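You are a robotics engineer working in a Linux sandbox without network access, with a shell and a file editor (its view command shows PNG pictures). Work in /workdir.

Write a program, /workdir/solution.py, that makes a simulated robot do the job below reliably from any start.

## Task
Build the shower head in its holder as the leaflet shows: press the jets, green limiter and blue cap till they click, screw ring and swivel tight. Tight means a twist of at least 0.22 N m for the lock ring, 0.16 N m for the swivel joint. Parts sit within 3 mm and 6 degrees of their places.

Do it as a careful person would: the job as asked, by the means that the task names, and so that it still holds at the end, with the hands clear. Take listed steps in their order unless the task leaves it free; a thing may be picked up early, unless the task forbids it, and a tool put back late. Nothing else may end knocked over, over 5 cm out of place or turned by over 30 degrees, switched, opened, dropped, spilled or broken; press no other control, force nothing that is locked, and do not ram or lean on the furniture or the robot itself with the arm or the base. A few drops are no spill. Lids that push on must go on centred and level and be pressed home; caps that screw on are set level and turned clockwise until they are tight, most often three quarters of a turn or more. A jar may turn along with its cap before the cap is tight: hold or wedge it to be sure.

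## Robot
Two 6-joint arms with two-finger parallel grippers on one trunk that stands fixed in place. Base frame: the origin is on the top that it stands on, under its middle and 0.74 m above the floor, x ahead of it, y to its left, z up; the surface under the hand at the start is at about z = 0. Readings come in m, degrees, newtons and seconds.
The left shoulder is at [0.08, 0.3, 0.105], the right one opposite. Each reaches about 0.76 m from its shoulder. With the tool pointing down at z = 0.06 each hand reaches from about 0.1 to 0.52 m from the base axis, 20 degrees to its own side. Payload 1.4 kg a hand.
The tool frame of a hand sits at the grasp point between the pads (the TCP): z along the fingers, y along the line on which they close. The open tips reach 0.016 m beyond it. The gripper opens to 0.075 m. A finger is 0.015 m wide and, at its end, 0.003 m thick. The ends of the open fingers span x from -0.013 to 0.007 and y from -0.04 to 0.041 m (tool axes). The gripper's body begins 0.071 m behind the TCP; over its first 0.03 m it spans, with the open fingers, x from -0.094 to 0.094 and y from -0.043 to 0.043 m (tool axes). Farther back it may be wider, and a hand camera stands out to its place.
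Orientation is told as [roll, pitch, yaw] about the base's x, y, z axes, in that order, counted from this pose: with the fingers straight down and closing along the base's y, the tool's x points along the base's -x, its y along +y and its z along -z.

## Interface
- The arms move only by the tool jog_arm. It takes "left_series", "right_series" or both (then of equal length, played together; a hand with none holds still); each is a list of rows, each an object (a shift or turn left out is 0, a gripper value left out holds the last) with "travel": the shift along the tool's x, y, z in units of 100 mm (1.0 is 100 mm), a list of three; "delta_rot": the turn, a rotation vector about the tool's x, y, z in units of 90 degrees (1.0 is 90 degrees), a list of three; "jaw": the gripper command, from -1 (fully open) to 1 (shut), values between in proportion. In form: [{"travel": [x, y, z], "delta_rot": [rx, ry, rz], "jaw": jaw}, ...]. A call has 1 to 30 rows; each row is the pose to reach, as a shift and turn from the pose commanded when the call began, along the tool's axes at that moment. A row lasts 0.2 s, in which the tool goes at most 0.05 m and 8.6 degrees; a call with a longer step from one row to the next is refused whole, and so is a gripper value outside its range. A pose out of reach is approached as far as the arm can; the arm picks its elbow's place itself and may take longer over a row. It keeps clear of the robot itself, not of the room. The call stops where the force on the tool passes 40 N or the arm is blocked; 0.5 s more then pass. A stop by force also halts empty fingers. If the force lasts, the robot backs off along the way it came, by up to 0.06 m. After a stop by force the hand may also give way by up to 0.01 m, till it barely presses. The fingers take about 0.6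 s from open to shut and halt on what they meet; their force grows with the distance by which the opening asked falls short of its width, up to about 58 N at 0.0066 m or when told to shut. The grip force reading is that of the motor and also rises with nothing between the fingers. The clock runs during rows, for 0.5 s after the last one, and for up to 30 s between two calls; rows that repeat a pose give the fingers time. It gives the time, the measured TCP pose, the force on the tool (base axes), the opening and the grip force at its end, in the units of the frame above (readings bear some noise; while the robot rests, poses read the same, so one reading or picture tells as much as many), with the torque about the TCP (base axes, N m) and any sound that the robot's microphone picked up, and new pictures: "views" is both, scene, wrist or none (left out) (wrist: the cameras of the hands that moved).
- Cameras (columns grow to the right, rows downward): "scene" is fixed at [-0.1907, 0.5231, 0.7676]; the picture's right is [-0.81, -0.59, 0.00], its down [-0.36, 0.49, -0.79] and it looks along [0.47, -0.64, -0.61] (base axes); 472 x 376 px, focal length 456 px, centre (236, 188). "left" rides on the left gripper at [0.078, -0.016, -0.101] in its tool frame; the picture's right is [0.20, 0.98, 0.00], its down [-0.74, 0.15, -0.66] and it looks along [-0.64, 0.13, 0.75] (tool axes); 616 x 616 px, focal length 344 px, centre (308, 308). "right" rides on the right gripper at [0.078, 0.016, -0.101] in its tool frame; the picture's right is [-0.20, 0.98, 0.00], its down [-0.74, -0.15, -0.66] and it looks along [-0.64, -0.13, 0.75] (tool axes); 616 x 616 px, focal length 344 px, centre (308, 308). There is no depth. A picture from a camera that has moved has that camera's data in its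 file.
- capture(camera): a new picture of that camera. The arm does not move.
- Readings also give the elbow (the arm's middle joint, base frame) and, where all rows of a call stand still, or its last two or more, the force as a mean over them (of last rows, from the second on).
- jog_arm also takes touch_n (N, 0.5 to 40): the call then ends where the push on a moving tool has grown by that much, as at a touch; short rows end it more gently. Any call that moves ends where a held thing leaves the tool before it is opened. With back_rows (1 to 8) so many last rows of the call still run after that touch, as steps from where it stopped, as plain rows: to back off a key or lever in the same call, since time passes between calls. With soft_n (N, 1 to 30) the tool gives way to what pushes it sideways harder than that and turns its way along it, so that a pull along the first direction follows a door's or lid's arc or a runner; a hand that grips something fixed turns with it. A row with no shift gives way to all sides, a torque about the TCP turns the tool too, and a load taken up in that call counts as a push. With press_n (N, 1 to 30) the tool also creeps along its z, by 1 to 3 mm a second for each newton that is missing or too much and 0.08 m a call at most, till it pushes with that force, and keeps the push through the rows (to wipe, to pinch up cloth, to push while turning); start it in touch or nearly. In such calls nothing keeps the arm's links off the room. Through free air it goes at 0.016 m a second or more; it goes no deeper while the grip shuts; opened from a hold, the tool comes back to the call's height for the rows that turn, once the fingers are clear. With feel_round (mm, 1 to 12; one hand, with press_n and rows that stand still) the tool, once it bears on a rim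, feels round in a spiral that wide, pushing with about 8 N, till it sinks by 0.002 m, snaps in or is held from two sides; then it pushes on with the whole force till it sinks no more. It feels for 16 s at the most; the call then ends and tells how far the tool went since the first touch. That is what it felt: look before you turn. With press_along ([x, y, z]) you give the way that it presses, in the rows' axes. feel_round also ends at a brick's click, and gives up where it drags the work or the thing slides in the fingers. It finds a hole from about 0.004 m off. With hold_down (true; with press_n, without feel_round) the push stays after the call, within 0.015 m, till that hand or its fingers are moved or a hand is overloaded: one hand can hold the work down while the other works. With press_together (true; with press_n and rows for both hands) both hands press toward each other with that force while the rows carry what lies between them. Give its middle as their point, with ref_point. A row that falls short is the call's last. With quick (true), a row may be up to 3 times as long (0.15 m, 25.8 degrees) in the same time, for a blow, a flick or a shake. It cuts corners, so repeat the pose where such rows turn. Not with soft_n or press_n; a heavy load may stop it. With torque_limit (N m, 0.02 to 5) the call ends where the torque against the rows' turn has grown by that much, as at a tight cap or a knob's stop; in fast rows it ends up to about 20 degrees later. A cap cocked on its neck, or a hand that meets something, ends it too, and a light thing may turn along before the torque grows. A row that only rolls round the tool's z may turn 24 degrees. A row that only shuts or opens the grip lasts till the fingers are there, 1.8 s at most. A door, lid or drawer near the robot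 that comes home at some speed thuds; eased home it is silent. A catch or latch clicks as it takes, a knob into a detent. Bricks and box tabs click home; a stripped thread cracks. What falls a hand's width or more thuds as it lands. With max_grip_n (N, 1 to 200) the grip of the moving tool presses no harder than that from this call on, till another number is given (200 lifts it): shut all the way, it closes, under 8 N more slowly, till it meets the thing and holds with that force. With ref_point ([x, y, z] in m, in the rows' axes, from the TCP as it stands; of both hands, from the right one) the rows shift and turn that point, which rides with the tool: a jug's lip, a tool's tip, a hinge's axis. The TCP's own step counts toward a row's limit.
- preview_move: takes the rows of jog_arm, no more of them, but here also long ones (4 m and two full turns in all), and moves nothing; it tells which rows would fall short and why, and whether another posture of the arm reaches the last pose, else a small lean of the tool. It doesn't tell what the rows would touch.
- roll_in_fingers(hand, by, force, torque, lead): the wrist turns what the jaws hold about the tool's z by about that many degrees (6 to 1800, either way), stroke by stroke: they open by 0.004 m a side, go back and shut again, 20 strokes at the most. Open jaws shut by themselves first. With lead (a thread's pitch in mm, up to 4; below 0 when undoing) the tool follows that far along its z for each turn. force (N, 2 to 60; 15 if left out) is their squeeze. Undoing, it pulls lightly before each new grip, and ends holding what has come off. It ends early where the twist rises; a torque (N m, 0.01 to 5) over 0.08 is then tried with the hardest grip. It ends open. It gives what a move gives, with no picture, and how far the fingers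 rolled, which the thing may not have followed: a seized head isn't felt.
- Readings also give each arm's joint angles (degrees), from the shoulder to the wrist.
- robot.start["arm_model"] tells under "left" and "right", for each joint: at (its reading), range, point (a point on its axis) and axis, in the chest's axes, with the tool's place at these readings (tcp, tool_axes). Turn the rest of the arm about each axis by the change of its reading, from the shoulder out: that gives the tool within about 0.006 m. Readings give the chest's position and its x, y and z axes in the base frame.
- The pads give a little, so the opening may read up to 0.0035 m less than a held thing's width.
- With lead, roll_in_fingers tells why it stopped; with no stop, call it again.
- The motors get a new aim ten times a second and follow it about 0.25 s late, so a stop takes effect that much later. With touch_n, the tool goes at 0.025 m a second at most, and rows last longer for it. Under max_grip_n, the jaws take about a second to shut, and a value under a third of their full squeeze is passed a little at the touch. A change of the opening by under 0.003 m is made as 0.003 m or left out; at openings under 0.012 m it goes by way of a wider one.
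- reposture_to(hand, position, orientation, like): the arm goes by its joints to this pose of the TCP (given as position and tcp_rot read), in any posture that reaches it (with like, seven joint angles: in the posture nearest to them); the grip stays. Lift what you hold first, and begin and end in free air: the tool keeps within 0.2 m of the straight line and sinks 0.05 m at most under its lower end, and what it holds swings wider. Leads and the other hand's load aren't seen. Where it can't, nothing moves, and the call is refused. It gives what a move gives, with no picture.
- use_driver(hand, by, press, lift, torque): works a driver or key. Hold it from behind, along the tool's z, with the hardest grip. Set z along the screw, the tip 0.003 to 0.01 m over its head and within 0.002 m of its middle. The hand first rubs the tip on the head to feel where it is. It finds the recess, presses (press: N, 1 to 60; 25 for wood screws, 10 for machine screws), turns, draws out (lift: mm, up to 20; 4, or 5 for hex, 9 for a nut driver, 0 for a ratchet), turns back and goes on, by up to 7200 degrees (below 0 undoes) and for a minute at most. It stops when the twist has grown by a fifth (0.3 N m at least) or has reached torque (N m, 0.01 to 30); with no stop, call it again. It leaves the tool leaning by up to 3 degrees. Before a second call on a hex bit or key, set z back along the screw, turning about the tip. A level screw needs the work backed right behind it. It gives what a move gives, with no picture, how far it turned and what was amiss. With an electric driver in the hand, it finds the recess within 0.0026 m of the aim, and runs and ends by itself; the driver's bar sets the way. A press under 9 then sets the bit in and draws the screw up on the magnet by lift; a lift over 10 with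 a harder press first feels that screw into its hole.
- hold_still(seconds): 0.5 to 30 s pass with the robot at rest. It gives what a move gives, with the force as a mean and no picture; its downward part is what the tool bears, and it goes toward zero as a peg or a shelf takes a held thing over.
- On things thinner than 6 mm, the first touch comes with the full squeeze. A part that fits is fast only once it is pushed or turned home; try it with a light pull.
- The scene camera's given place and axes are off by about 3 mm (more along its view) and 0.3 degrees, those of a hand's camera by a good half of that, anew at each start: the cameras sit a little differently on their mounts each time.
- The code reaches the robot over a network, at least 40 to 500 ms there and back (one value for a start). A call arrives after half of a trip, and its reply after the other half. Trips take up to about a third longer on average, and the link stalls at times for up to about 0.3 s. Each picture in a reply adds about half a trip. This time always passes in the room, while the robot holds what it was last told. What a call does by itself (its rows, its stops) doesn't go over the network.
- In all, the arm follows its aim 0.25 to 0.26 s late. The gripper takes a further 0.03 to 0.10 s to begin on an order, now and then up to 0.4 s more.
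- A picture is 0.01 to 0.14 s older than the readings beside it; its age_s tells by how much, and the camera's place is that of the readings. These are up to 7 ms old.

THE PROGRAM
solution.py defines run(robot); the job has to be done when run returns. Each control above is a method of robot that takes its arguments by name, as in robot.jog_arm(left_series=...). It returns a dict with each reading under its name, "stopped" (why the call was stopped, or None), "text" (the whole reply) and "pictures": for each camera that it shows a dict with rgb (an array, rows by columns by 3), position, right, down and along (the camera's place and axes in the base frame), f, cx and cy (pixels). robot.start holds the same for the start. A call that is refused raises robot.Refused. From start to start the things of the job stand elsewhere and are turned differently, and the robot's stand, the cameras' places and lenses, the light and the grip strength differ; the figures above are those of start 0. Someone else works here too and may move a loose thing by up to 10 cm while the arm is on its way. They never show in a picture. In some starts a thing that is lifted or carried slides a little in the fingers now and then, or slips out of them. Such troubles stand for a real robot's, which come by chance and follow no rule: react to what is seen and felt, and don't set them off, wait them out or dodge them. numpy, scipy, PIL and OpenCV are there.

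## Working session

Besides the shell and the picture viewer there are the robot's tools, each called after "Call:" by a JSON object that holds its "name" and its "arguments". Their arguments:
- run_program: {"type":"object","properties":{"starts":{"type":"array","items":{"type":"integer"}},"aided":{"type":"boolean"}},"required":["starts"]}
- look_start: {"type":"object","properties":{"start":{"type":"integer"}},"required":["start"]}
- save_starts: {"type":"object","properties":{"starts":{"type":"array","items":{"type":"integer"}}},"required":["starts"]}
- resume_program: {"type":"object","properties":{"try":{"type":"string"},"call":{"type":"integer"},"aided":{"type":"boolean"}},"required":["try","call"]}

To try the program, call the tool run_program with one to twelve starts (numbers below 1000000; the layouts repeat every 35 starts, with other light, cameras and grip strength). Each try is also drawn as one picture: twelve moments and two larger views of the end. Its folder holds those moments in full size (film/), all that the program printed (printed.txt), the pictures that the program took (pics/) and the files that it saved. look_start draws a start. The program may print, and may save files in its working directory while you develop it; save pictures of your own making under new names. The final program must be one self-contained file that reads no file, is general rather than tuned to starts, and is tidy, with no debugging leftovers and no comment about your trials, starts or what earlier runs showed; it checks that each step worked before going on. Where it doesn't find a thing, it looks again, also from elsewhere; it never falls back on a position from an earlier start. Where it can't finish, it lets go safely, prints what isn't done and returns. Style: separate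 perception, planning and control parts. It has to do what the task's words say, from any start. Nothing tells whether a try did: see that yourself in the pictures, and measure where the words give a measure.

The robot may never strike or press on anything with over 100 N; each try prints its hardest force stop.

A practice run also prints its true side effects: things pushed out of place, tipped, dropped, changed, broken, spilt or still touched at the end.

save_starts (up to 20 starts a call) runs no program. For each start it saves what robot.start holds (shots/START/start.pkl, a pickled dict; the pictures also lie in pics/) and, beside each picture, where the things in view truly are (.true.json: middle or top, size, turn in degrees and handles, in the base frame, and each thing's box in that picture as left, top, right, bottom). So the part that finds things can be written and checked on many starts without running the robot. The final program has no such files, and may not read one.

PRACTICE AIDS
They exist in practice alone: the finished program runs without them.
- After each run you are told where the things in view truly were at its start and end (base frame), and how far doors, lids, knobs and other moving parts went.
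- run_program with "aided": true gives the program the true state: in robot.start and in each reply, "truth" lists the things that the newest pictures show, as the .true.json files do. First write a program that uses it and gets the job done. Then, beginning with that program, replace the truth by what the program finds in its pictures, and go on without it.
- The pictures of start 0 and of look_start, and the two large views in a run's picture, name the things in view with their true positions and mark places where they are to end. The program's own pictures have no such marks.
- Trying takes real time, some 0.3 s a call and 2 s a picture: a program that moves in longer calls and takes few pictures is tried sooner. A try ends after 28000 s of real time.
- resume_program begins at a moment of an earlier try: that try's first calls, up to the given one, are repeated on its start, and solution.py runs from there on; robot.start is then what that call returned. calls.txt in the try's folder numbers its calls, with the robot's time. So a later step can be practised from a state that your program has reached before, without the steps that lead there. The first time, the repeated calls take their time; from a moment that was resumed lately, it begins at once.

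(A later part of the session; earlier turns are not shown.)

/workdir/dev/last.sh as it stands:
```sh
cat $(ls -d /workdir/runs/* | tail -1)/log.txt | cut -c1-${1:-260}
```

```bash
        """Where the foot of the held part is, from the middle of its place at the level of the bench."""
        return (self.hand.pose @ self.held)[:3, 3] - carry(self.mark, self.step.spot)

    def sight_mark(self, picture):
        """Finds the plate, which has some play in the holder, by what the part is to be lined up with."""
        holder = self.hand.calibrate(picture)
        seen_doubt = picture.doubt(self.scene.holder) if holder is None else 0
        holder = self.scene.holder if holder is None else holder
        body, at = self.step.guide
        screens = [screen for screen in self.hand.screens()[1:] if screen[0] is not body]
        guide = Estimate(body, holder @ self.scene.plate @ at, spread((0.6, 0.6, 0.1), (0.05, 0.05, 0.6)) + seen_doubt)
        guide.refine(picture, screens, 0.4)
        top = UP * max(self.step.mouth - at[2, 3], 0)
        place = carry(guide.pose, top) - UP * at[2, 3] - top
        self.mark = stance(place, bearing((guide.pose if body is PLATE else holder @ self.scene.plate)[:, 0]))
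        if body is not SWIVEL.body:
            plate = inverse(stance(holder[:3, 3], bearing(holder[:, 0]))) @ self.mark
            self.scene.plate = between(self.scene.plate, stance(plate[:3, 3] * (1, 1, 0), bearing(plate[:, 0])), 0.6)

    def line_up(self):
        """Carries the part over its place and measures both."""
        hand, hover = self.hand, self.hand.planner.hover_height(self.step)
        for _ in range(3):
            self.held = hand.load.pose
            self.entry = hand.planner.entry(hand, self.step, self.held)
            if not self.entry:
                raise Trouble(f"the {self.step.kind.name} can't be put in as it is held")
            self.yaw = self.entry.yaw
            hand.travel(hand.joints_for(self.tool_pose(hover)))
            picture = hand.picture()
            hand.watch_load(picture)
            self.sight_mark(picture)
            self.held = hand.load.pose
            if tilt_of(hand.pose @ self.held) < 4:
                break
        self.yaw += wrapped(bearing(self.mark[:, 0]) - bearing(self.scene.holder[:, 0]))

    def enter(self):
        """Dips the part at its place and around it till it passes the rim."""
        hand, step = self.hand, self.step
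        depth = min(6 * MM, step.mouth - step.free + 2 * MM)
        rings = [radius * MM * out for radius, count in ((0, 3), (1.1, 6), (2.2, 10))
                 for out in spokes(np.arange(count) * math.tau / count)]
        hand.move_straight(self.tool_pose(step.mouth + 9 * MM))
        trailing = np.zeros(3)
        for aside in rings:
            self.offset = aside - trailing
            hand.glide_down(self.tool_pose(step.mouth - depth), depth + 5 * MM)
            foot = self.foot()
            if foot[2] < step.mouth - min(3.2 * MM, step.mouth - step.free - 1.2 * MM) or self.snapped():
                self.offset = foot * (1, 1, 0)
                return
            trailing = trailing + 0.5 * (foot - aside) * (1, 1, 0)
        self.offset = np.zeros(3)
        raise Trouble(f"the {step.kind.name} doesn't go in")

    def lower(self):
        """Slides the part down as far as it goes freely."""
        hand, step = self.hand, self.step
        if self.foot()[2] > step.free + 6 * MM:
            hand.move_straight(self.tool_pose(step.free + 4 * MM))
        for depth, turn in ((2, 0), (4, 3), (4, -3), (6, 0)):
            if self.foot()[2] < step.free + 1.2 * MM:
                return
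            hand.send(hand.aims_for([hand.joints_for(self.tool_pose(step.free - depth * MM, turn))] * 2))
        if self.foot()[2] > step.free + 2.5 * MM:
            raise Trouble(f"the {step.kind.name} sticks on its way down")

    def snapped(self):
        return any("snap" in sound or "click" in sound for sound in self.hand.sounds)

    def push(self, forces):
        """Pushes straight down, harder each time, till the part clicks."""
        hand = self.hand
        joints, point = hand.joints, carry(self.mark, self.step.spot) + UP * self.step.free
        for force in forces:
            if self.snapped() or not hand.send([hand.pushing(joints, point, -UP * force)] * 2):
                break
        return self.snapped()

    def press_from_above(self):
        """Presses the part with the tips of the shut fingers."""
        hand, step = self.hand, self.step
        tool = self.tool_pose(step.free)
        corner = min((carry(tool, (x, 0, 16.3 * MM)) for x in (-5 * MM, 0, 5 * MM)), key=lambda point: point[2])
        tips = corner if tilt_of(tool) < 174 else carry(tool, (0, 0, 16.3 * MM))
        tool = shift(carry(self.mark, step.spot) + UP * (step.free + step.kind.height) - tips) @ tool
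        hand.grip(0)
        hand.move_straight(shift(UP * 0.008) @ tool)
        hand.approach(shift(UP * 1.5 * MM) @ tool)
        hand.glide_down(shift(-UP * MM) @ tool, 0.004)
        self.push(range(12, 37, 4))
        hand.relax()
        hand.rise(0.03)
        hand.grip(opening_for(step.kind))

    def screw(self):
        """Turns the part clockwise, stroke by stroke, till it is tight."""
        hand, step, stroke = self.hand, self.step, self.entry.stroke
        height, total = self.foot()[2], 0.0
        while total < 2200:
            self.offset = self.foot() * (1, 1, 0)
            turned, tight = self.turn(self.foot()[2], stroke)
            total += turned
            if tight:
                if self.foot()[2] > step.home + 2.5 * MM:
                    raise Trouble(f"the {step.kind.name} jams on its thread")
                return
            height, self.offset = max(height - PITCH * turned / 360, step.home), np.zeros(3)
            load = hand.load
            hand.let_go(step.kind.grip_width + 0.014)
            hand.follow([hand.joints_for(self.tool_pose(height + 3 * MM, -back)) for back in np.r_[turned:0:-10, 0]])
            hand.approach(self.tool_pose(height), 0.003)
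            hand.shut_on(load)
        raise Trouble(f"the {step.kind.name} doesn't get tight")

    def turn(self, height, stroke):
        """One stroke under a light push; gives how far the hand turned and whether the part is tight."""
        hand = self.hand

        def aims(turns):
            goals = [hand.joints_for(self.tool_pose(height - PITCH * turn / 360, -turn)) for turn in turns]
            return [hand.pushing(aim, self.part_pose(height)[:3, 3], -3 * UP) for aim in hand.aims_for(goals)]

        def turned():
            return wrapped(self.yaw - bearing((hand.pose @ self.held)[:, 0]))

        if hand.send(aims(range(5, stroke + 1, 5)), torque_limit=0.17):
            return turned(), False
        self.offset, twists = self.foot() * (1, 1, 0), []
        for turn in np.arange(turned() + 2, stroke + 6, 2):
            hand.send(aims([turn]) * 2)
            twists.append(hand.torque[2])
            if twists[-1] > self.step.twist + 0.23:
                return turned(), True
            if len(twists) > 5 and max(twists[-4:]) < 0.15:
                break
        return max(turned(), 10), len(twists) > 8 and np.median(twists[-8:]) > self.step.twist + 0.1

    def height_seen(self, picture):
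        """How far above its home the picture shows the part, or None if it doesn't show it there."""
        self.sight_mark(picture)
        self.offset = np.zeros(3)
        pose = self.part_pose(self.step.home)
        part = Estimate(self.step.kind.body, pose, spread((0.7, 0.7, 2.5), (1, 1, 2)))
        return (part.pose - pose)[2, 3] if part.refine(picture, self.scene.screens()) else None

    def carry_out(self):
        hand, step = self.hand, self.step
        self.line_up()
        hand.sounds.clear()
        self.enter()
        self.lower()
        if step.fixing == "snap":
            self.push(range(9, 25, 3))
        elif step.fixing == "screw":
            self.screw()
        hand.let_go(step.kind.grip_width + 0.016)
        self.offset = np.zeros(3)
        hand.rise(hand.planner.hover_height(step) - step.home + (0.01 if step.spot.any() else -0.01), look=True)
        if step.fixing == "snap" and not self.snapped():
            self.press_from_above()
        height = self.height_seen(hand.picture())
        if height is None or abs(height) > 2.5 * MM:
            raise Trouble(f"the {step.kind.name} isn't seen in its place")
        self.scene.built.append(Thing(step.kind, self.scene.holder @ self.scene.plate @ shift(step.spot + UP * step.home)))
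E
cat > src/k_job.py <<'E'
# =============================================================================
# Control: the whole job
# =============================================================================

class Job:
    def __init__(self, robot):
        self.robot, self.scene, self.builder = robot, Scene(), None
        self.hands = [Hand(robot, side, self.scene) for side in ("right", "left")]
        self.planner = Planner(self.scene, self.hands)
        self.to_do = list(STEPS)
        for hand in self.hands:
            hand.planner = self.planner

    def overview(self):
        return Picture(self.robot.capture(camera="scene")["pictures"]["scene"], "scene")

    def first_looks(self):
        """Pictures that can be had before anything is known, each with the hand that took it."""
        yield self.overview(), None
        yield Picture(self.robot.start["pictures"]["scene"], "scene"), None
        for swing in (20, 50, 0, 75, -25):
            for hand in self.hands:
                hand.follow([DRAWN_IN + (swing, 0, 0, 0, 0, 0)], look=True)
                yield hand.picture(), hand
            yield self.overview(), None

    def find_fixtures(self):
        scene, pictures = self.scene, []
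        for picture, hand in self.first_looks():
            if scene.holder is None:
                scene.holder = find_holder(picture, scene.masks(picture))
            if not hand or (scene.holder is not None and hand.calibrate(picture) is not None):
                pictures.append(picture)
            if scene.holder is not None:
                leaflet = find_leaflet(pictures, [scene.masks(each) for each in pictures], scene.holder)
                if leaflet is not None:
                    return scene.settle(scene.holder, leaflet)
        raise Trouble("the holder and the leaflet weren't found")

    def get_ready(self):
        for hand in self.hands:
            hand.draw_in()
        self.find_fixtures()
        for hand in self.hands:
            hand.parking = self.planner.parking(hand)
        self.builder = min(self.hands, key=lambda hand: length(self.scene.holder[:3, 3] - hand.linkage.root)
                           - 0.03 * hand.linkage.sign)
        self.use(self.builder)
        self.search(lambda: not self.unfound(), None, 10)

    def use(self, hand):
        """Clears the way for a hand and sees that it is calibrated."""
        for other in self.hands:
            if other is not hand:
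                other.park()
        if len(hand.calibration.views) < 3:
            hand.get_bearings()
        return hand

    def unfound(self):
        kinds = [step.kind for step in self.to_do]
        return [kind for kind in KINDS if len(self.scene.of_kind(kind)) < kinds.count(kind)]

    def search(self, found, around, views):
        """Looks at those parts of the bench that haven't been seen, first near a place, till found() holds."""
        scene = self.scene
        weights = np.exp(-np.linalg.norm(scene.cells - scene.holder[:3, 3], axis=1) ** 2 / (2 * 0.22 ** 2))
        if around is not None:
            weights += 30 * np.exp(-np.linalg.norm((scene.cells - around)[:, :2], axis=1) ** 2 / (2 * 0.075 ** 2))
        weights *= self.planner.space(STAND_BALLS).distances(scene.cells + UP * 0.005)[1:].min(0) > 0
        for count in range(views):
            if not found() and count % 4 == 1:
                scene.update(self.overview(), self.planner.robot_balls())
            if found():
                break
            wanted = weights.reshape(scene.unseen.shape) * (scene.unseen + 0.02)
            hand, joints = self.planner.search_view(wanted, self.builder)
            if hand:
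                self.use(hand).opening = OPEN
                hand.travel(joints)
                hand.look()
        return found()

    def plan(self, step):
        """A grasp for a part of the step's kind, and the rest in which to set it down first, if it has to be."""
        things = sorted(self.scene.of_kind(step.kind), key=lambda thing: -thing.merit)
        for thing in things:
            grasp = self.planner.direct_grasp(self.builder, thing, step)
            if grasp:
                return grasp, None
        for thing in things:
            relay = self.planner.relay(self.builder, thing, step)
            if relay:
                return relay
        for thing in things:
            self.scene.forget(thing)
        raise Trouble(f"no {step.kind.name} lies where it can be taken")

    def fetch(self, step):
        """Ends with the building hand holding a part for the step."""
        for _ in range(10):
            if not self.search(lambda: self.scene.of_kind(step.kind), None, 14):
                raise Trouble(f"no {step.kind.name} was found")
            grasp, rest = self.plan(step)
            hand = self.use(grasp.arm)
            thing, picture = hand.hover_over(grasp)
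            if thing:
                hand.close_on(grasp, thing, picture)
                hand.lift()
                if rest is None:
                    return
                self.set_down(hand, rest, step)
        raise Trouble(f"the {step.kind.name} couldn't be brought to hand")

    def set_down(self, hand, rest, step):
        handy = self.planner.handy_for(self.builder, step)
        for _ in range(4):
            pose = (self.planner.set_down(hand, hand.held[0], hand.load.pose, rest, self.builder, handy))
            if pose is None:
                break
            hand.travel(hand.joints_for(shift(UP * 0.035) @ pose @ inverse(hand.load.pose)))
            hand.watch_load(hand.look())
            gaps = self.planner.router(hand, hand.width, hand.load).gaps(hand.joints_for(pose @ inverse(hand.load.pose)))
            if gaps[1] > 4 * MM:
                return hand.put_down(pose)
        raise Trouble(f"no spot was found for the {step.kind.name}")

    def recover(self, trouble, step):
        """Brings the hands back to free air, empty, and looks for a part that has gone."""
        for hand in self.hands:
            if hand.pose[2, 3] < 0.2:
                hand.rise(HOVER)
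            if hand.load:
                self.set_down(hand, step.kind.rests[0], step)
        if isinstance(trouble, Missing):
            self.scene.unseen[:] = True
            self.search(lambda: step.kind not in self.unfound(), trouble.thing.place, 8)

    def build(self):
        self.get_ready()
        while self.to_do:
            step, trouble = self.to_do[0], None
            for _ in range(7):
                try:
                    if trouble:
                        self.recover(trouble, step)
                    self.fetch(step)
                    Fitting(self.builder, step).carry_out()
                    break
                except Trouble as new_trouble:
                    trouble = new_trouble
                    print(f"Trying again: {trouble}.")
            else:
                raise trouble
            self.to_do.pop(0)

    def finish(self):
        for hand in self.hands:
            hand.park()


def run(robot):
    job = Job(robot)
    try:
        job.build()
        print("The shower head is built.")
    except Trouble as trouble:
        print(f"Giving up: {trouble}. Not done: {', '.join(step.kind.name for step in job.to_do)}.")
    job.finish()
E
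sed -i 's/        self.loose, self.built, self.palettes = \[\], \[\], {}/        self.loose, self.built, self.palettes, self.plate = [], [], {}, np.eye(4)/' src/e_scene.py
cat > dev/trace.py <<'E'
"""dev-only tracing around the real program"""
exec(open('/workdir/dev/harness.py').read())
import builtins,traceback,functools
_log=open('log.txt','w')
def print(*a,**k): builtins.print(*a,**k,file=_log,flush=True)
class Rec:
    def __init__(s,robot,first=0):
        s._r=robot; s.start=robot.start; s.Refused=robot.Refused; s.n=first; s.truth=[]; s.f=open('calls.pkl','wb'); s.keep('start',{},robot.start)
    def keep(s,name,kw,r):
        d=dict(r); d['pictures']={c:{**p,'rgb':cv2.imencode('.png',p['rgb'],[cv2.IMWRITE_PNG_COMPRESSION,1])[1]} for c,p in (r.get('pictures') or {}).items()}
        pickle.dump((s.n,name,kw,d),s.f); s.f.flush(); s.last=r
        if r.get('pictures') and 'truth' in r: s.truth=r['truth']
        e=extra(r) if name in('jog_arm','reposture_to') else ''
        if e: print(f'      #{s.n} !! {e[:230]}')
    def __getattr__(s,name):
        if name.startswith('__'): raise AttributeError(name)
        def call(**kw):
            s.n+=1; r=getattr(s._r,name)(**kw); s.keep(name,kw,r); return r
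        return call
REC=None; JOB=None
def V(v,n=1): return '('+' '.join(f'{x:.{n}f}' for x in v)+')'
def after(cls,name,fn):
    old=getattr(cls,name)
    @functools.wraps(old)
    def new(self,*a,**k):
        t=time.process_time(); r=old(self,*a,**k); s=fn(self,r,*a,**k); t=time.process_time()-t
        if s: print(f'#{REC.n} {name} {s}'+(f' [{t:.0f}s]' if t>3 else ''))
        return r
    setattr(cls,name,new)
def tr(kind,place,r=.03):
    T=[t for t in REC.truth if KIND.get(t['name']) is kind and length(np.array(t['centre'][:2])-place[:2])<r]
    return ' '.join(f"T{V(carry(inverse(JOB.scene.holder),np.array(t['centre']))*1e3,0)}/{t.get('tilt')}" for t in T[:2])
def hp(p): return V(carry(inverse(JOB.scene.holder),p)*1e3,0)
def held_s(h): return f'{V(h[:3,3]*1e3)} ax{V(h[:2,2]*57.3)}'
QUAL=[]
_locate=locate
def locate(*a,**k): m=_locate(*a,**k); QUAL.append(m); return m
def q(i=-1): return f'q{QUAL[i].quality:.2f}/{QUAL[i].count}'
after(Scene,'settle',lambda s,r,*a:f'holder {V(s.holder[:2,3]*1e3,0)} {bearing(s.holder[:,0]):.1f} leaflet {hp(s.leaflet[:3,3])}')
after(Hand,'get_bearings',lambda s,r:f'{s.side} views {len(s.calibration.views)} off {V(np.degrees(s.calibration.values[:6]))} loose {len(s.scene.loose)}')
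after(Job,'search',lambda s,r,f,a,n:(f'{bool(r)} '+' '.join(f'{t.kind.name[:3]}{hp(t.place)}{t.merit:.0f}' for t in s.scene.loose)) if n!=14 else None)
after(Job,'plan',lambda s,r,st:f'{st.kind.name} {hp(r[0].thing.place)} tilt0 {tilt_of(r[0].thing.pose):.0f} by {r[0].arm.side} tilt {r[0].tilt:.0f} ease {r[0].ease:.1f} '+('direct' if r[1] is None else f'relay to {tilt_of(r[1]):.0f}'))
after(Hand,'hover_over',lambda s,r,g:'REPLAN' if r[0] is None else None)
after(Hand,'close_on',lambda s,r,*a:f'{held_s(s.load.pose)} {q()} w {s.width}')
def _wl(old):
    def new(s,p):
        h=s.load.pose; old(s,p); d=inverse(h)@s.load.pose
        print(f'#{REC.n}   load {held_s(s.load.pose)} d{V((s.load.pose-h)[:3,3]*1e3)} {angle_between(d[:3,2],UP):.1f}deg {q(-4)} {max(m.quality for m in QUAL[-3:]):.2f} w {s.width}')
    return new
Hand.watch_load=_wl(Hand.watch_load)
after(Hand,'put_down',lambda s,r,p:f'{hp(p[:3,3])} now '+' '.join(f'{t.kind.name[:3]}{hp(t.place)}{t.merit:.0f}/{tilt_of(t.pose):.0f} {tr(t.kind,t.place)}' for t in s.scene.loose if length(t.place-p[:3,3])<.06))
after(Fitting,'line_up',lambda s,r:f'yaw {wrapped(s.yaw-bearing(s.mark[:3,3]-s.hand.linkage.root)):.0f} stroke {s.entry.stroke} ease {s.entry.ease:.1f} holder {q(-2)} guide {q()} mark {V(carry(inverse(s.scene.holder),s.mark[:3,3])*1e3)} plate {V(s.scene.plate[:2,3]*1e3)} {bearing(s.scene.plate[:,0]):.1f}')
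PECKS=[]; FIT=[None]
def _enter(old):
    def new(s):
        PECKS.clear(); FIT[0]=s
        try: old(s)
        finally: FIT[0]=None; print(f'#{REC.n} enter',*PECKS)
    return new
Fitting.enter=_enter(Fitting.enter)
after(Arm,'glide_down',lambda s,r,*a:FIT[0] and PECKS.append(V((FIT[0].foot()-UP*FIT[0].step.mouth)*1e3)))
after(Fitting,'lower',lambda s,r:f'{V((s.foot()-UP*s.step.free)*1e3)}' if abs(s.foot()[2]-s.step.free)>.0012 else None)
after(Fitting,'push',lambda s,r,f:f'{r} F {s.hand.reply[s.hand.side+"_contact_force"]} {V((s.foot()-UP*s.step.home)*1e3)}')
TW=[]
_note=Arm.note
def _n(s,r): _note(s,r); TW.append(s.torque[2])
Arm.note=_n
def _turn(old):
    def new(s,*a):
        TW.clear(); r=old(s,*a); print(f'#{REC.n}   turn {r[0]:.0f} {r[1]} {V((s.foot()-UP*s.step.home)*1e3)} w {s.hand.width} T {V(TW,2)}'); return r
    return new
Fitting.turn=_turn(Fitting.turn)
after(Fitting,'height_seen',lambda s,r,p:f'{s.step.kind.name} {None if r is None else round(r*1e3,1)} {q()} {tr(s.step.kind,carry(s.mark,s.step.spot),.02)}')
_run=run
def _init(old):
    def new(s,robot): global JOB; JOB=s; old(s,robot)
    return new
Job.__init__=_init(Job.__init__)
def run(robot):
    global REC
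    REC=Rec(robot); t=time.process_time()
    try: _run(REC)
    except Exception: print(traceback.format_exc())
    print(f'cpu {time.process_time()-t:.0f}')
E
echo "exec(open('/workdir/dev/trace.py').read())" > solution.py; cd tmp && python -c "exec(open('/workdir/dev/trace.py').read())" && echo ok
```

```text
ok
```

Call:
{"name": "run_program", "arguments": {"starts": [18], "aided": true}}

```text
start 18: the program ran to its end; ended at 924 s after 427 calls; force stops 0; side effects: none; picture: runs/027_start18/film.png
truly, at the start (base frame, m): water spreader middle [0.291, 0.082, 0.007], turned -106.0 degrees; back shell middle [0.327, -0.649, 0.024], turned -5.0 degrees; grit filter middle [0.252, -0.099, 0.011], turned -1.0 degrees; jet insert middle [0.472, -0.317, 0.01], turned 177.0 degrees; jet insert middle [0.34, -0.027, 0.01], turned 34.0 degrees; jet insert middle [0.432, -0.168, 0.01], turned -76.0 degrees; jet insert middle [0.411, -0.001, 0.01], turned 146.0 degrees; lock ring middle [0.234, -0.419, 0.006], turned -162.0 degrees; flow limiter middle [0.179, -0.552, 0.008], turned -127.0 degrees; swivel joint middle [0.154, -0.356, 0.016], turned -60.0 degrees; dust cap middle [0.236, -0.169, 0.009], turned 133.0 degrees; shower face plate middle [0.36, -0.308, 0.053], turned -90.0 degrees; leaflet middle [0.615, -0.281, 0.133], turned -92.0 degrees
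truly, at the end (base frame, m): back shell middle [0.36, -0.308, 0.044], turned -1.0 degrees; grit filter middle [0.36, -0.308, 0.137], turned -50.0 degrees; jet insert middle [0.394, -0.343, 0.023], turned 165.0 degrees; lock ring middle [0.36, -0.308, 0.074], turned -140.0 degrees; flow limiter middle [0.36, -0.308, 0.096], turned -68.0 degrees; swivel joint middle [0.36, -0.308, 0.111], turned -156.0 degrees; dust cap middle [0.36, -0.308, 0.142], turned 59.0 degrees; shower face plate middle [0.36, -0.308, 0.053], turned -91.0 degrees
```

```bash
cd /workdir; sh dev/last.sh 330
```

```text
#8 settle holder (356 -322) -0.8 leaflet (262 48 0)
#13 get_bearings right views 5 off (-0.2 -0.4 0.3 -1.6 -2.2 -1.1) loose 5
#24 get_bearings left views 5 off (-0.0 -0.6 0.1 -0.3 2.6 -1.9) loose 11
#29 search True jet(72 141 10)43 loc(-125 -111 6)36 spr(-67 391 7)71 she(-37 -337 22)44 jet(52 307 10)35 swi(-205 -48 16)21 cap(-123 138 8)44 lim(-168 -229 8)4 jet(113 -8 10)27 jet(-21 281 10)18 fil(-109 209 11)18 [6s]
#29 plan jet (72 141 10) tilt0 0 by right tilt 10 ease 27.8 direct
#36 close_on (2.2 0.0 28.1) ax(-9.9 -0.0) q0.86/90 w 0.0203
#37   load (1.2 0.0 27.8) ax(-9.7 0.1) d(-1.0 0.0 -0.3) 0.2deg q0.96/45 0.96 w 0.0203
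#38   load (1.2 0.1 27.7) ax(-9.5 0.1) d(0.0 0.1 -0.0) 0.2deg q0.89/46 0.87 w 0.0203
#38 line_up yaw 14 stroke 0 ease 27.3 holder q0.87/275 guide q0.85/206 mark (-0.2 -0.3 -0.2) plate (0.0 0.0) -0.0
#41 enter (-0.5 0.1 -1.2) (0.7 0.4 -5.8)
      #45 !! heard: snap
#45 push True F [-1.3, -0.8, 15.7] (0.4 1.0 -1.8)
#48 height_seen jet 0.3 q0.84/44 T(37 49 23)/0
#48 plan jet (51 307 9) tilt0 0 by right tilt 10 ease 26.9 direct
#56 close_on (3.1 0.0 29.4) ax(-10.0 -0.0) q0.86/82 w 0.0203
#57   load (2.7 0.1 29.5) ax(-9.8 0.1) d(-0.4 0.1 0.2) 0.2deg q0.95/53 0.95 w 0.0203
#58   load (2.7 0.1 29.5) ax(-9.7 0.1) d(0.0 -0.0 -0.0) 0.0deg q0.90/53 0.90 w 0.0203
#58 line_up yaw 104 stroke 0 ease 24.5 holder q0.86/219 guide q0.84/189 mark (-0.1 -0.2 0.2) plate (-0.0 0.0) 0.1
#64 enter (-0.3 -0.8 -1.2) (0.1 0.1 -1.1) (0.6 0.4 -2.2) (0.9 -0.0 -2.1) (-0.0 1.2 -6.4)
      #68 !! heard: snap
#68 push True F [0.4, -0.1, 17.1] (-0.8 1.5 -1.9)
#71 height_seen jet 0.3 q0.85/44 T(-31 48 23)/0
#71 plan jet (-19 281 10) tilt0 0 by right tilt 0 ease 27.2 direct
#77 close_on (-0.3 -0.0 28.6) ax(-0.2 0.0) q0.89/71 w 0.0203
#78   load (-0.9 0.0 27.9) ax(-0.4 -0.0) d(-0.6 0.0 -0.7) 0.3deg q0.97/41 0.97 w 0.0203
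#79   load (-0.7 -0.0 27.6) ax(-0.5 -0.0) d(0.2 -0.0 -0.3) 0.1deg q0.84/41 0.83 w 0.0203
#79 line_up yaw -96 stroke 0 ease 25.0 holder q0.80/216 guide q0.77/157 mark (0.3 0.8 0.0) plate (-0.0 0.0) 0.2
#82 enter (0.2 0.3 -0.9) (-1.3 -1.2 -6.6)
      #86 !! heard: snap
#86 push True F [1.9, -0.1, 15.6] (-1.8 -2.4 -1.3)
#89 height_seen jet 0.3 q0.84/42 T(-31 -20 23)/0
#89 plan jet (113 -8 10) tilt0 0 by right tilt 10 ease 27.8 direct
#95 close_on (2.4 -0.0 28.2) ax(-10.0 0.0) q0.83/87 w 0.0203
#96   load (2.2 -0.0 28.4) ax(-9.7 0.0) d(-0.2 -0.0 0.3) 0.2deg q0.95/51 0.95 w 0.0203
#97   load (2.2 0.0 28.5) ax(-9.5 0.2) d(-0.0 0.1 0.0) 0.2deg q0.79/51 0.82 w 0.0203
#97 line_up yaw -7 stroke 0 ease 27.7 holder q0.78/230 guide q0.85/140 mark (-0.6 0.6 -0.2) plate (-0.0 0.1) 0.1
#100 enter (-1.1 0.3 -0.8) (0.9 -0.1 -5.6)
      #104 !! heard: snap
#104 push True F [0.9, 0.1, 16.0] (0.6 -0.2 -1.8)
#107 height_seen jet 0.2 q0.84/45 T(38 -20 23)/0
#107 plan spreader (-69 390 6) tilt0 0 by right tilt 10 ease 25.9 direct
#115 close_on (2.0 -0.0 20.9) ax(-9.7 0.0) q0.68/182 w 0.0296
#116   load (2.7 0.3 20.8) ax(-10.2 -0.4) d(0.6 0.3 -0.1) 0.6deg q0.58/161 0.59 w 0.0296
#117   load (2.7 0.3 20.8) ax(-10.1 -0.4) d(0.0 0.0 0.0) 0.1deg q0.71/161 0.71 w 0.0296
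#117 line_up yaw 3 stroke 0 ease 26.7 holder q0.00/0 guide q0.00/0 mark (-0.0 -0.0 0.0) plate (-0.0 -0.0) -0.3
#119 enter (0.3 0.5 -6.3)
#124 height_seen spreader 0.0 q0.80/160 T(4 14 41)/0
#124 plan shell (-37 -337 22) tilt0 0 by right tilt 10 ease 26.4 direct
Trying again: the shell has been moved.
#126 search True loc(-125 -111 6)36 swi(-205 -48 16)21 cap(-123 138 8)44 lim(-168 -229 8)4 fil(-109 209 11)18 she(9 -427 24)17
#126 plan shell (9 -427 24) tilt0 0 by right tilt 30 ease 27.7 direct
Trying again: the shell isn't where it was seen.
#130 search True loc(-125 -111 6)36 swi(-205 -48 16)21 cap(-123 138 8)44 fil(-109 209 11)18 she(9 -427 24)45 lim(-183 -244 8)22
#130 plan shell (9 -427 24) tilt0 0 by right tilt 30 ease 27.7 direct
#142 close_on (22.7 0.0 50.3) ax(-28.5 -0.0) q0.38/300 w 0.0369
#143   load (22.8 -0.0 50.0) ax(-28.8 0.3) d(0.1 -0.0 -0.2) 0.5deg q0.41/268 0.42 w 0.0369
#144   load (22.8 -0.0 50.1) ax(-28.7 0.3) d(0.0 0.0 0.0) 0.1deg q0.54/269 0.54 w 0.0369
#144 line_up yaw 93 stroke 0 ease 25.0 holder q0.00/0 guide q0.00/0 mark (-0.0 -0.1 0.0) plate (-0.0 -0.1) -0.3
#146 enter (-0.7 0.3 -6.8)
#151 height_seen shell -0.2 q0.47/118 T(3 14 44)/0
#151 plan lock ring (-125 -111 6) tilt0 0 by right tilt 10 ease 23.8 direct
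#158 close_on (2.2 -0.0 21.2) ax(-10.0 0.0) q0.72/136 w 0.0346
#159   load (1.6 0.1 20.7) ax(-9.4 -0.1) d(-0.6 0.1 -0.5) 0.7deg q0.81/99 0.83 w 0.0346
#160   load (1.6 0.0 21.0) ax(-9.1 0.1) d(-0.0 -0.1 0.3) 0.3deg q0.87/99 0.87 w 0.0346
#160 line_up yaw 63 stroke 120 ease 34.6 holder q0.77/20 guide q0.77/21 mark (-0.1 -0.8 -0.3) plate (-0.0 -0.4) -0.3
#162 enter (0.2 1.1 -6.7)
#165   turn 120 False (0.4 0.1 4.2) w 0.0346 T (0.11)
#172   turn 120 False (0.2 0.3 3.2) w 0.0344 T (0.08)
#180   turn 120 False (-0.1 1.1 3.2) w 0.0325 T (0.03)
#186   turn 119 False (0.0 1.0 2.3) w 0.0346 T (0.06)
#192   turn 120 False (0.4 0.6 1.3) w 0.0344 T (0.07)
#199   turn 119 False (-0.2 0.9 -0.1) w 0.0325 T (0.08)
#208   turn 120 False (-0.3 1.2 -1.7) w 0.0346 T (0.08)
#215   turn 120 False (0.3 0.3 -1.6) w 0.0346 T (0.08)
#222   turn 119 False (0.1 0.7 -1.9) w 0.0325 T (0.16)
      #229 !! stopped in row 3 (right hand): the torque grew by the amount asked; the commanded pose is now the measured one
#236   turn 14 True (-0.4 -0.5 -2.1) w 0.0348 T (-0.07 0.13 0.20 0.20 0.28 0.36 0.44 0.51)
#239 height_seen lock ring -0.2 q0.87/67 T(4 14 74)/0
#239 plan limiter (-183 -244 8) tilt0 0 by right tilt 10 ease 27.8 direct
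#246 close_on (2.5 -0.0 25.7) ax(-9.9 0.0) q0.82/70 w 0.016
#247   load (2.3 0.1 25.9) ax(-9.9 0.0) d(-0.2 0.1 0.2) 0.1deg q0.87/42 0.87 w 0.016
#248   load (2.1 0.1 26.1) ax(-10.0 -0.0) d(-0.1 0.0 0.2) 0.0deg q0.85/42 0.85 w 0.016
#248 line_up yaw 3 stroke 0 ease 26.8 holder q0.64/48 guide q0.65/48 mark (0.1 -0.2 -0.1) plate (0.1 -0.5) -0.3
#250 enter (0.7 -0.7 -5.6)
      #254 !! heard: snap
#254 push True F [-0.2, 2.1, 16.6] (0.8 0.2 -1.6)
#257 height_seen limiter -0.2 q0.93/56 T(4 14 96)/0
#257 plan swivel (-207 -47 16) tilt0 92 by right tilt 75 ease 27.1 relay to 92
#265 close_on (44.7 0.0 22.3) ax(-55.2 -0.0) q0.42/226 w 0.0295
#266   load (44.6 0.7 22.5) ax(-55.3 -1.5) d(-0.2 0.7 0.2) 1.5deg q0.47/188 0.46 w 0.0295
#267   load (44.9 0.6 22.2) ax(-55.2 -0.6) d(0.3 -0.1 -0.3) 1.0deg q0.52/187 0.52 w 0.0295
#271 put_down (-293 -277 17) now swi(-319 -292 16)34/92 T(-310 -284 16)/93
#271 plan swivel (-319 -292 16) tilt0 92 by right tilt 52 ease 22.4 relay to 0
#283 close_on (37.1 -0.0 40.3) ax(-44.8 0.0) q0.53/219 w 0.0287
#284   load (37.7 -0.1 39.8) ax(-45.0 0.3) d(0.6 -0.1 -0.5) 0.3deg q0.60/169 0.55 w 0.0287
#285   load (37.9 0.1 39.3) ax(-45.3 0.1) d(0.2 0.1 -0.5) 0.7deg q0.57/169 0.59 w 0.0287
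#289 put_down (-320 -280 0) now swi(-318 -287 27)10/0 T(-309 -280 27)/0
#289 plan swivel (-318 -287 27) tilt0 0 by right tilt 10 ease 27.7 direct
#296 close_on (7.7 -0.0 56.0) ax(-9.7 0.0) q0.53/186 w 0.0287
#297   load (7.4 -0.1 55.6) ax(-9.7 0.6) d(-0.3 -0.1 -0.4) 0.6deg q0.58/134 0.58 w 0.0287
#298   load (7.5 -0.1 54.9) ax(-8.7 0.8) d(0.1 0.0 -0.7) 1.1deg q0.78/135 0.78 w 0.0287
#298 line_up yaw 53 stroke 110 ease 30.5 holder q0.00/2 guide q0.00/0 mark (0.1 -0.5 0.0) plate (0.1 -0.5) -0.3
#300 enter (-1.2 -0.6 -8.9)
#306   turn 109 False (0.2 0.8 5.7) w 0.0287 T (0.06)
#315   turn 109 False (1.0 -0.8 4.6) w 0.0293 T (0.09)
#321   turn 109 False (0.7 -0.5 3.6) w 0.0287 T (0.08)
#327   turn 109 False (0.8 -0.6 2.7) w 0.0291 T (0.03)
#336   turn 109 False (0.4 -0.3 2.6) w 0.0289 T (0.08)
#345   turn 109 False (1.3 -1.3 2.1) w 0.0289 T (0.03)
#352   turn 109 False (0.8 -1.4 1.5) w 0.0291 T (0.06)
#359   turn 109 False (0.6 -0.7 1.8) w 0.0289 T (0.06)
#368   turn 109 False (1.3 -1.8 0.2) w 0.0293 T (0.05)
      #377 !! stopped in row 18 (right hand): the torque grew by the amount asked; the commanded pose is now the measured one
#386   turn 99 True (0.8 -0.1 -1.1) w 0.0289 T (-0.14 0.16 0.26 0.32 0.31 0.29 0.35 0.31 0.38 0.55)
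#389 height_seen swivel 0.8 q0.70/179 T(4 14 111)/0
#389 plan filter (-109 209 11) tilt0 0 by right tilt 20 ease 27.9 direct
#397 close_on (7.4 -0.0 28.3) ax(-19.1 0.0) q0.83/81 w 0.0139
#398   load (7.2 0.2 28.5) ax(-18.9 -0.1) d(-0.2 0.2 0.2) 0.2deg q0.81/45 0.89 w 0.0139
#399   load (7.1 0.1 28.6) ax(-18.8 -0.3) d(-0.1 -0.0 0.1) 0.2deg q0.83/46 0.90 w 0.0139
#399 line_up yaw 3 stroke 0 ease 24.6 holder q0.00/0 guide q0.66/183 mark (-0.5 -0.8 0.4) plate (0.1 -0.5) -0.3
#405 enter (-1.1 0.3 -1.2) (1.3 -0.4 -2.9) (-0.7 -0.8 -1.5) (1.8 -0.9 -3.2) (1.0 0.4 -7.4)
#409 height_seen filter -1.1 q0.93/48 T(3 13 137)/0
#409 plan cap (-122 141 9) tilt0 0 by right tilt 20 ease 25.3 direct
#416 close_on (4.6 0.0 22.8) ax(-19.2 -0.0) q0.87/79 w 0.0344
#417   load (4.1 0.0 22.1) ax(-19.3 0.0) d(-0.5 0.0 -0.7) 0.1deg q0.98/39 0.98 w 0.0344
#418   load (4.3 0.1 21.9) ax(-19.0 0.1) d(0.2 0.0 -0.2) 0.3deg q0.95/39 0.96 w 0.0344
#418 line_up yaw 3 stroke 0 ease 24.3 holder q0.00/0 guide q0.69/151 mark (-0.4 -0.3 0.2) plate (0.1 -0.5) -0.3
#421 enter (-0.5 -2.5 -1.1) (1.0 0.3 -4.9)
      #423 !! heard: snap
#423 push True F [-0.2, 0.2, 10.7] (0.6 -1.3 -1.5)
#426 height_seen cap -0.6 q0.97/85 T(4 14 142)/0
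The shower head is built.
cpu 43
```

```bash
cd /workdir; ls -la . src dev; wc -l src/*.py; cat dev/trace.py
```

```text
.:
total 44
drwxr-xr-x 10 agent agent 4096 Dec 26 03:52 .
drwxr-xr-x 22 root  root  4096 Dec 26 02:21 ..
drwxr-xr-x  3 agent agent 4096 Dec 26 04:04 dev
drwxr-xr-x  3 agent agent 4096 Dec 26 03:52 old
drwxr-xr-x  2 agent agent 4096 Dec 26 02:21 pics
drwxr-xr-x 40 agent agent 4096 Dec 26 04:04 runs
drwxr-xr-x 37 agent agent 4096 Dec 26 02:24 shots
-rw-r--r--  1 agent agent   43 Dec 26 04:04 solution.py
drwxr-xr-x  2 agent agent 4096 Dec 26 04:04 src
drwxr-xr-x  3 agent agent 4096 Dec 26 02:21 start0
drwxr-xr-x  2 agent agent 4096 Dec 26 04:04 tmp

dev:
total 104
drwxr-xr-x  3 agent agent 4096 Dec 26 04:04 .
drwxr-xr-x 10 agent agent 4096 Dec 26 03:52 ..
drwxr-xr-x  2 agent agent 4096 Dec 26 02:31 __pycache__
-rw-r--r--  1 agent agent 4172 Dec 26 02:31 ctl.py
-rw-r--r--  1 agent agent 1829 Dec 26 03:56 det_test.py
-rw-r--r--  1 agent agent 4173 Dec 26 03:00 dims.py
-rw-r--r--  1 agent agent 1847 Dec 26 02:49 errfit.py
-rw-r--r--  1 agent agent 2769 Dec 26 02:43 finger_fit.py
-rw-r--r--  1 agent agent  933 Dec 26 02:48 hand_view.py
-rw-r--r--  1 agent agent 1721 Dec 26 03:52 harness.py
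-rw-r--r--  1 agent agent 2868 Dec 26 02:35 holder_fit.py
-rw-r--r--  1 agent agent 1810 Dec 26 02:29 kin.py
-rwxr-xr-x  1 agent agent   67 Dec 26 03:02 last.sh
-rw-r--r--  1 agent agent 4157 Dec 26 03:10 lib.py
-rw-r--r--  1 agent agent  886 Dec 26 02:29 mont.py
-rw-r--r--  1 agent agent 1269 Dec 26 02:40 pnp_all.py
-rw-r--r--  1 agent agent  858 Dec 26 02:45 stiff.py
-rw-r--r--  1 agent agent 5013 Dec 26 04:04 trace.py
-rw-r--r--  1 agent agent 8983 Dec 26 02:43 vis.py
-rw-r--r--  1 agent agent  806 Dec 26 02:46 zoom.py

src:
total 124
drwxr-xr-x  2 agent agent  4096 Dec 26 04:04 .
drwxr-xr-x 10 agent agent  4096 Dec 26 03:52 ..
-rw-r--r--  1 agent agent  6644 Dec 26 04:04 a_geometry.py
-rw-r--r--  1 agent agent 11558 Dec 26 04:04 b_models.py
-rw-r--r--  1 agent agent  9677 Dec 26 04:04 c_vision.py
-rw-r--r--  1 agent agent  5385 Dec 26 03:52 d_calibration.py
-rw-r--r--  1 agent agent  9027 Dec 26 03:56 e_detect.py
-rw-r--r--  1 agent agent  6476 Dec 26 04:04 e_scene.py
-rw-r--r--  1 agent agent  6767 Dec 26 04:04 f_space.py
-rw-r--r--  1 agent agent 11661 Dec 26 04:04 g_plan.py
-rw-r--r--  1 agent agent  7640 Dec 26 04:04 h_arm.py
-rw-r--r--  1 agent agent  8022 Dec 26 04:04 i_hand.py
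-rw-r--r--  1 agent agent  9222 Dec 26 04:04 j_fit.py
-rw-r--r--  1 agent agent  7256 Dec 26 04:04 k_job.py
  189 src/a_geometry.py
  210 src/b_models.py
  181 src/c_vision.py
  111 src/d_calibration.py
  179 src/e_detect.py
  110 src/e_scene.py
  133 src/f_space.py
  213 src/g_plan.py
  153 src/h_arm.py
  171 src/i_hand.py
  185 src/j_fit.py
  169 src/k_job.py
 2004 total
"""dev-only tracing around the real program"""
exec(open('/workdir/dev/harness.py').read())
import builtins,traceback,functools
_log=open('log.txt','w')
def print(*a,**k): builtins.print(*a,**k,file=_log,flush=True)
class Rec:
    def __init__(s,robot,first=0):
        s._r=robot; s.start=robot.start; s.Refused=robot.Refused; s.n=first; s.truth=[]; s.f=open('calls.pkl','wb'); s.keep('start',{},robot.start)
    def keep(s,name,kw,r):
        d=dict(r); d['pictures']={c:{**p,'rgb':cv2.imencode('.png',p['rgb'],[cv2.IMWRITE_PNG_COMPRESSION,1])[1]} for c,p in (r.get('pictures') or {}).items()}
        pickle.dump((s.n,name,kw,d),s.f); s.f.flush(); s.last=r
        if r.get('pictures') and 'truth' in r: s.truth=r['truth']
        e=extra(r) if name in('jog_arm','reposture_to') else ''
        if e: print(f'      #{s.n} !! {e[:230]}')
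    def __getattr__(s,name):
        if name.startswith('__'): raise AttributeError(name)
        def call(**kw):
            s.n+=1; r=getattr(s._r,name)(**kw); s.keep(name,kw,r); return r
        return call
REC=None; JOB=None
def V(v,n=1): return '('+' '.join(f'{x:.{n}f}' for x in v)+')'
def after(cls,name,fn):
    old=getattr(cls,name)
    @functools.wraps(old)
    def new(self,*a,**k):
        t=time.process_time(); r=old(self,*a,**k); s=fn(self,r,*a,**k); t=time.process_time()-t
        if s: print(f'#{REC.n} {name} {s}'+(f' [{t:.0f}s]' if t>3 else ''))
        return r
    setattr(cls,name,new)
def tr(kind,place,r=.03):
    T=[t for t in REC.truth if KIND.get(t['name']) is kind and length(np.array(t['centre'][:2])-place[:2])<r]
    return ' '.join(f"T{V(carry(inverse(JOB.scene.holder),np.array(t['centre']))*1e3,0)}/{t.get('tilt')}" for t in T[:2])
def hp(p): return V(carry(inverse(JOB.scene.holder),p)*1e3,0)
def held_s(h): return f'{V(h[:3,3]*1e3)} ax{V(h[:2,2]*57.3)}'
QUAL=[]
_locate=locate
def locate(*a,**k): m=_locate(*a,**k); QUAL.append(m); return m
def q(i=-1): return f'q{QUAL[i].quality:.2f}/{QUAL[i].count}'
after(Scene,'settle',lambda s,r,*a:f'holder {V(s.holder[:2,3]*1e3,0)} {bearing(s.holder[:,0]):.1f} leaflet {hp(s.leaflet[:3,3])}')
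after(Hand,'get_bearings',lambda s,r:f'{s.side} views {len(s.calibration.views)} off {V(np.degrees(s.calibration.values[:6]))} loose {len(s.scene.loose)}')
after(Job,'search',lambda s,r,f,a,n:(f'{bool(r)} '+' '.join(f'{t.kind.name[:3]}{hp(t.place)}{t.merit:.0f}' for t in s.scene.loose)) if n!=14 else None)
after(Job,'plan',lambda s,r,st:f'{st.kind.name} {hp(r[0].thing.place)} tilt0 {tilt_of(r[0].thing.pose):.0f} by {r[0].arm.side} tilt {r[0].tilt:.0f} ease {r[0].ease:.1f} '+('direct' if r[1] is None else f'relay to {tilt_of(r[1]):.0f}'))
after(Hand,'hover_over',lambda s,r,g:'REPLAN' if r[0] is None else None)
after(Hand,'close_on',lambda s,r,*a:f'{held_s(s.load.pose)} {q()} w {s.width}')
def _wl(old):
    def new(s,p):
        h=s.load.pose; old(s,p); d=inverse(h)@s.load.pose
        print(f'#{REC.n}   load {held_s(s.load.pose)} d{V((s.load.pose-h)[:3,3]*1e3)} {angle_between(d[:3,2],UP):.1f}deg {q(-4)} {max(m.quality for m in QUAL[-3:]):.2f} w {s.width}')
    return new
Hand.watch_load=_wl(Hand.watch_load)
after(Hand,'put_down',lambda s,r,p:f'{hp(p[:3,3])} now '+' '.join(f'{t.kind.name[:3]}{hp(t.place)}{t.merit:.0f}/{tilt_of(t.pose):.0f} {tr(t.kind,t.place)}' for t in s.scene.loose if length(t.place-p[:3,3])<.06))
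after(Fitting,'line_up',lambda s,r:f'yaw {wrapped(s.yaw-bearing(s.mark[:3,3]-s.hand.linkage.root)):.0f} stroke {s.entry.stroke} ease {s.entry.ease:.1f} holder {q(-2)} guide {q()} mark {V(carry(inverse(s.scene.holder),s.mark[:3,3])*1e3)} plate {V(s.scene.plate[:2,3]*1e3)} {bearing(s.scene.plate[:,0]):.1f}')
PECKS=[]; FIT=[None]
def _enter(old):
    def new(s):
        PECKS.clear(); FIT[0]=s
        try: old(s)
        finally: FIT[0]=None; print(f'#{REC.n} enter',*PECKS)
    return new
Fitting.enter=_enter(Fitting.enter)
after(Arm,'glide_down',lambda s,r,*a:FIT[0] and PECKS.append(V((FIT[0].foot()-UP*FIT[0].step.mouth)*1e3)))
after(Fitting,'lower',lambda s,r:f'{V((s.foot()-UP*s.step.free)*1e3)}' if abs(s.foot()[2]-s.step.free)>.0012 else None)
after(Fitting,'push',lambda s,r,f:f'{r} F {s.hand.reply[s.hand.side+"_contact_force"]} {V((s.foot()-UP*s.step.home)*1e3)}')
TW=[]
_note=Arm.note
def _n(s,r): _note(s,r); TW.append(s.torque[2])
Arm.note=_n
def _turn(old):
    def new(s,*a):
        TW.clear(); r=old(s,*a); print(f'#{REC.n}   turn {r[0]:.0f} {r[1]} {V((s.foot()-UP*s.step.home)*1e3)} w {s.hand.width} T {V(TW,2)}'); return r
    return new
Fitting.turn=_turn(Fitting.turn)
after(Fitting,'height_seen',lambda s,r,p:f'{s.step.kind.name} {None if r is None else round(r*1e3,1)} {q()} {tr(s.step.kind,carry(s.mark,s.step.spot),.02)}')
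_run=run
def _init(old):
    def new(s,robot): global JOB; JOB=s; old(s,robot)
    return new
Job.__init__=_init(Job.__init__)
def run(robot):
    global REC
    REC=Rec(robot); t=time.process_time()
    try: _run(REC)
    except Exception: print(traceback.format_exc())
    print(f'cpu {time.process_time()-t:.0f}')
```

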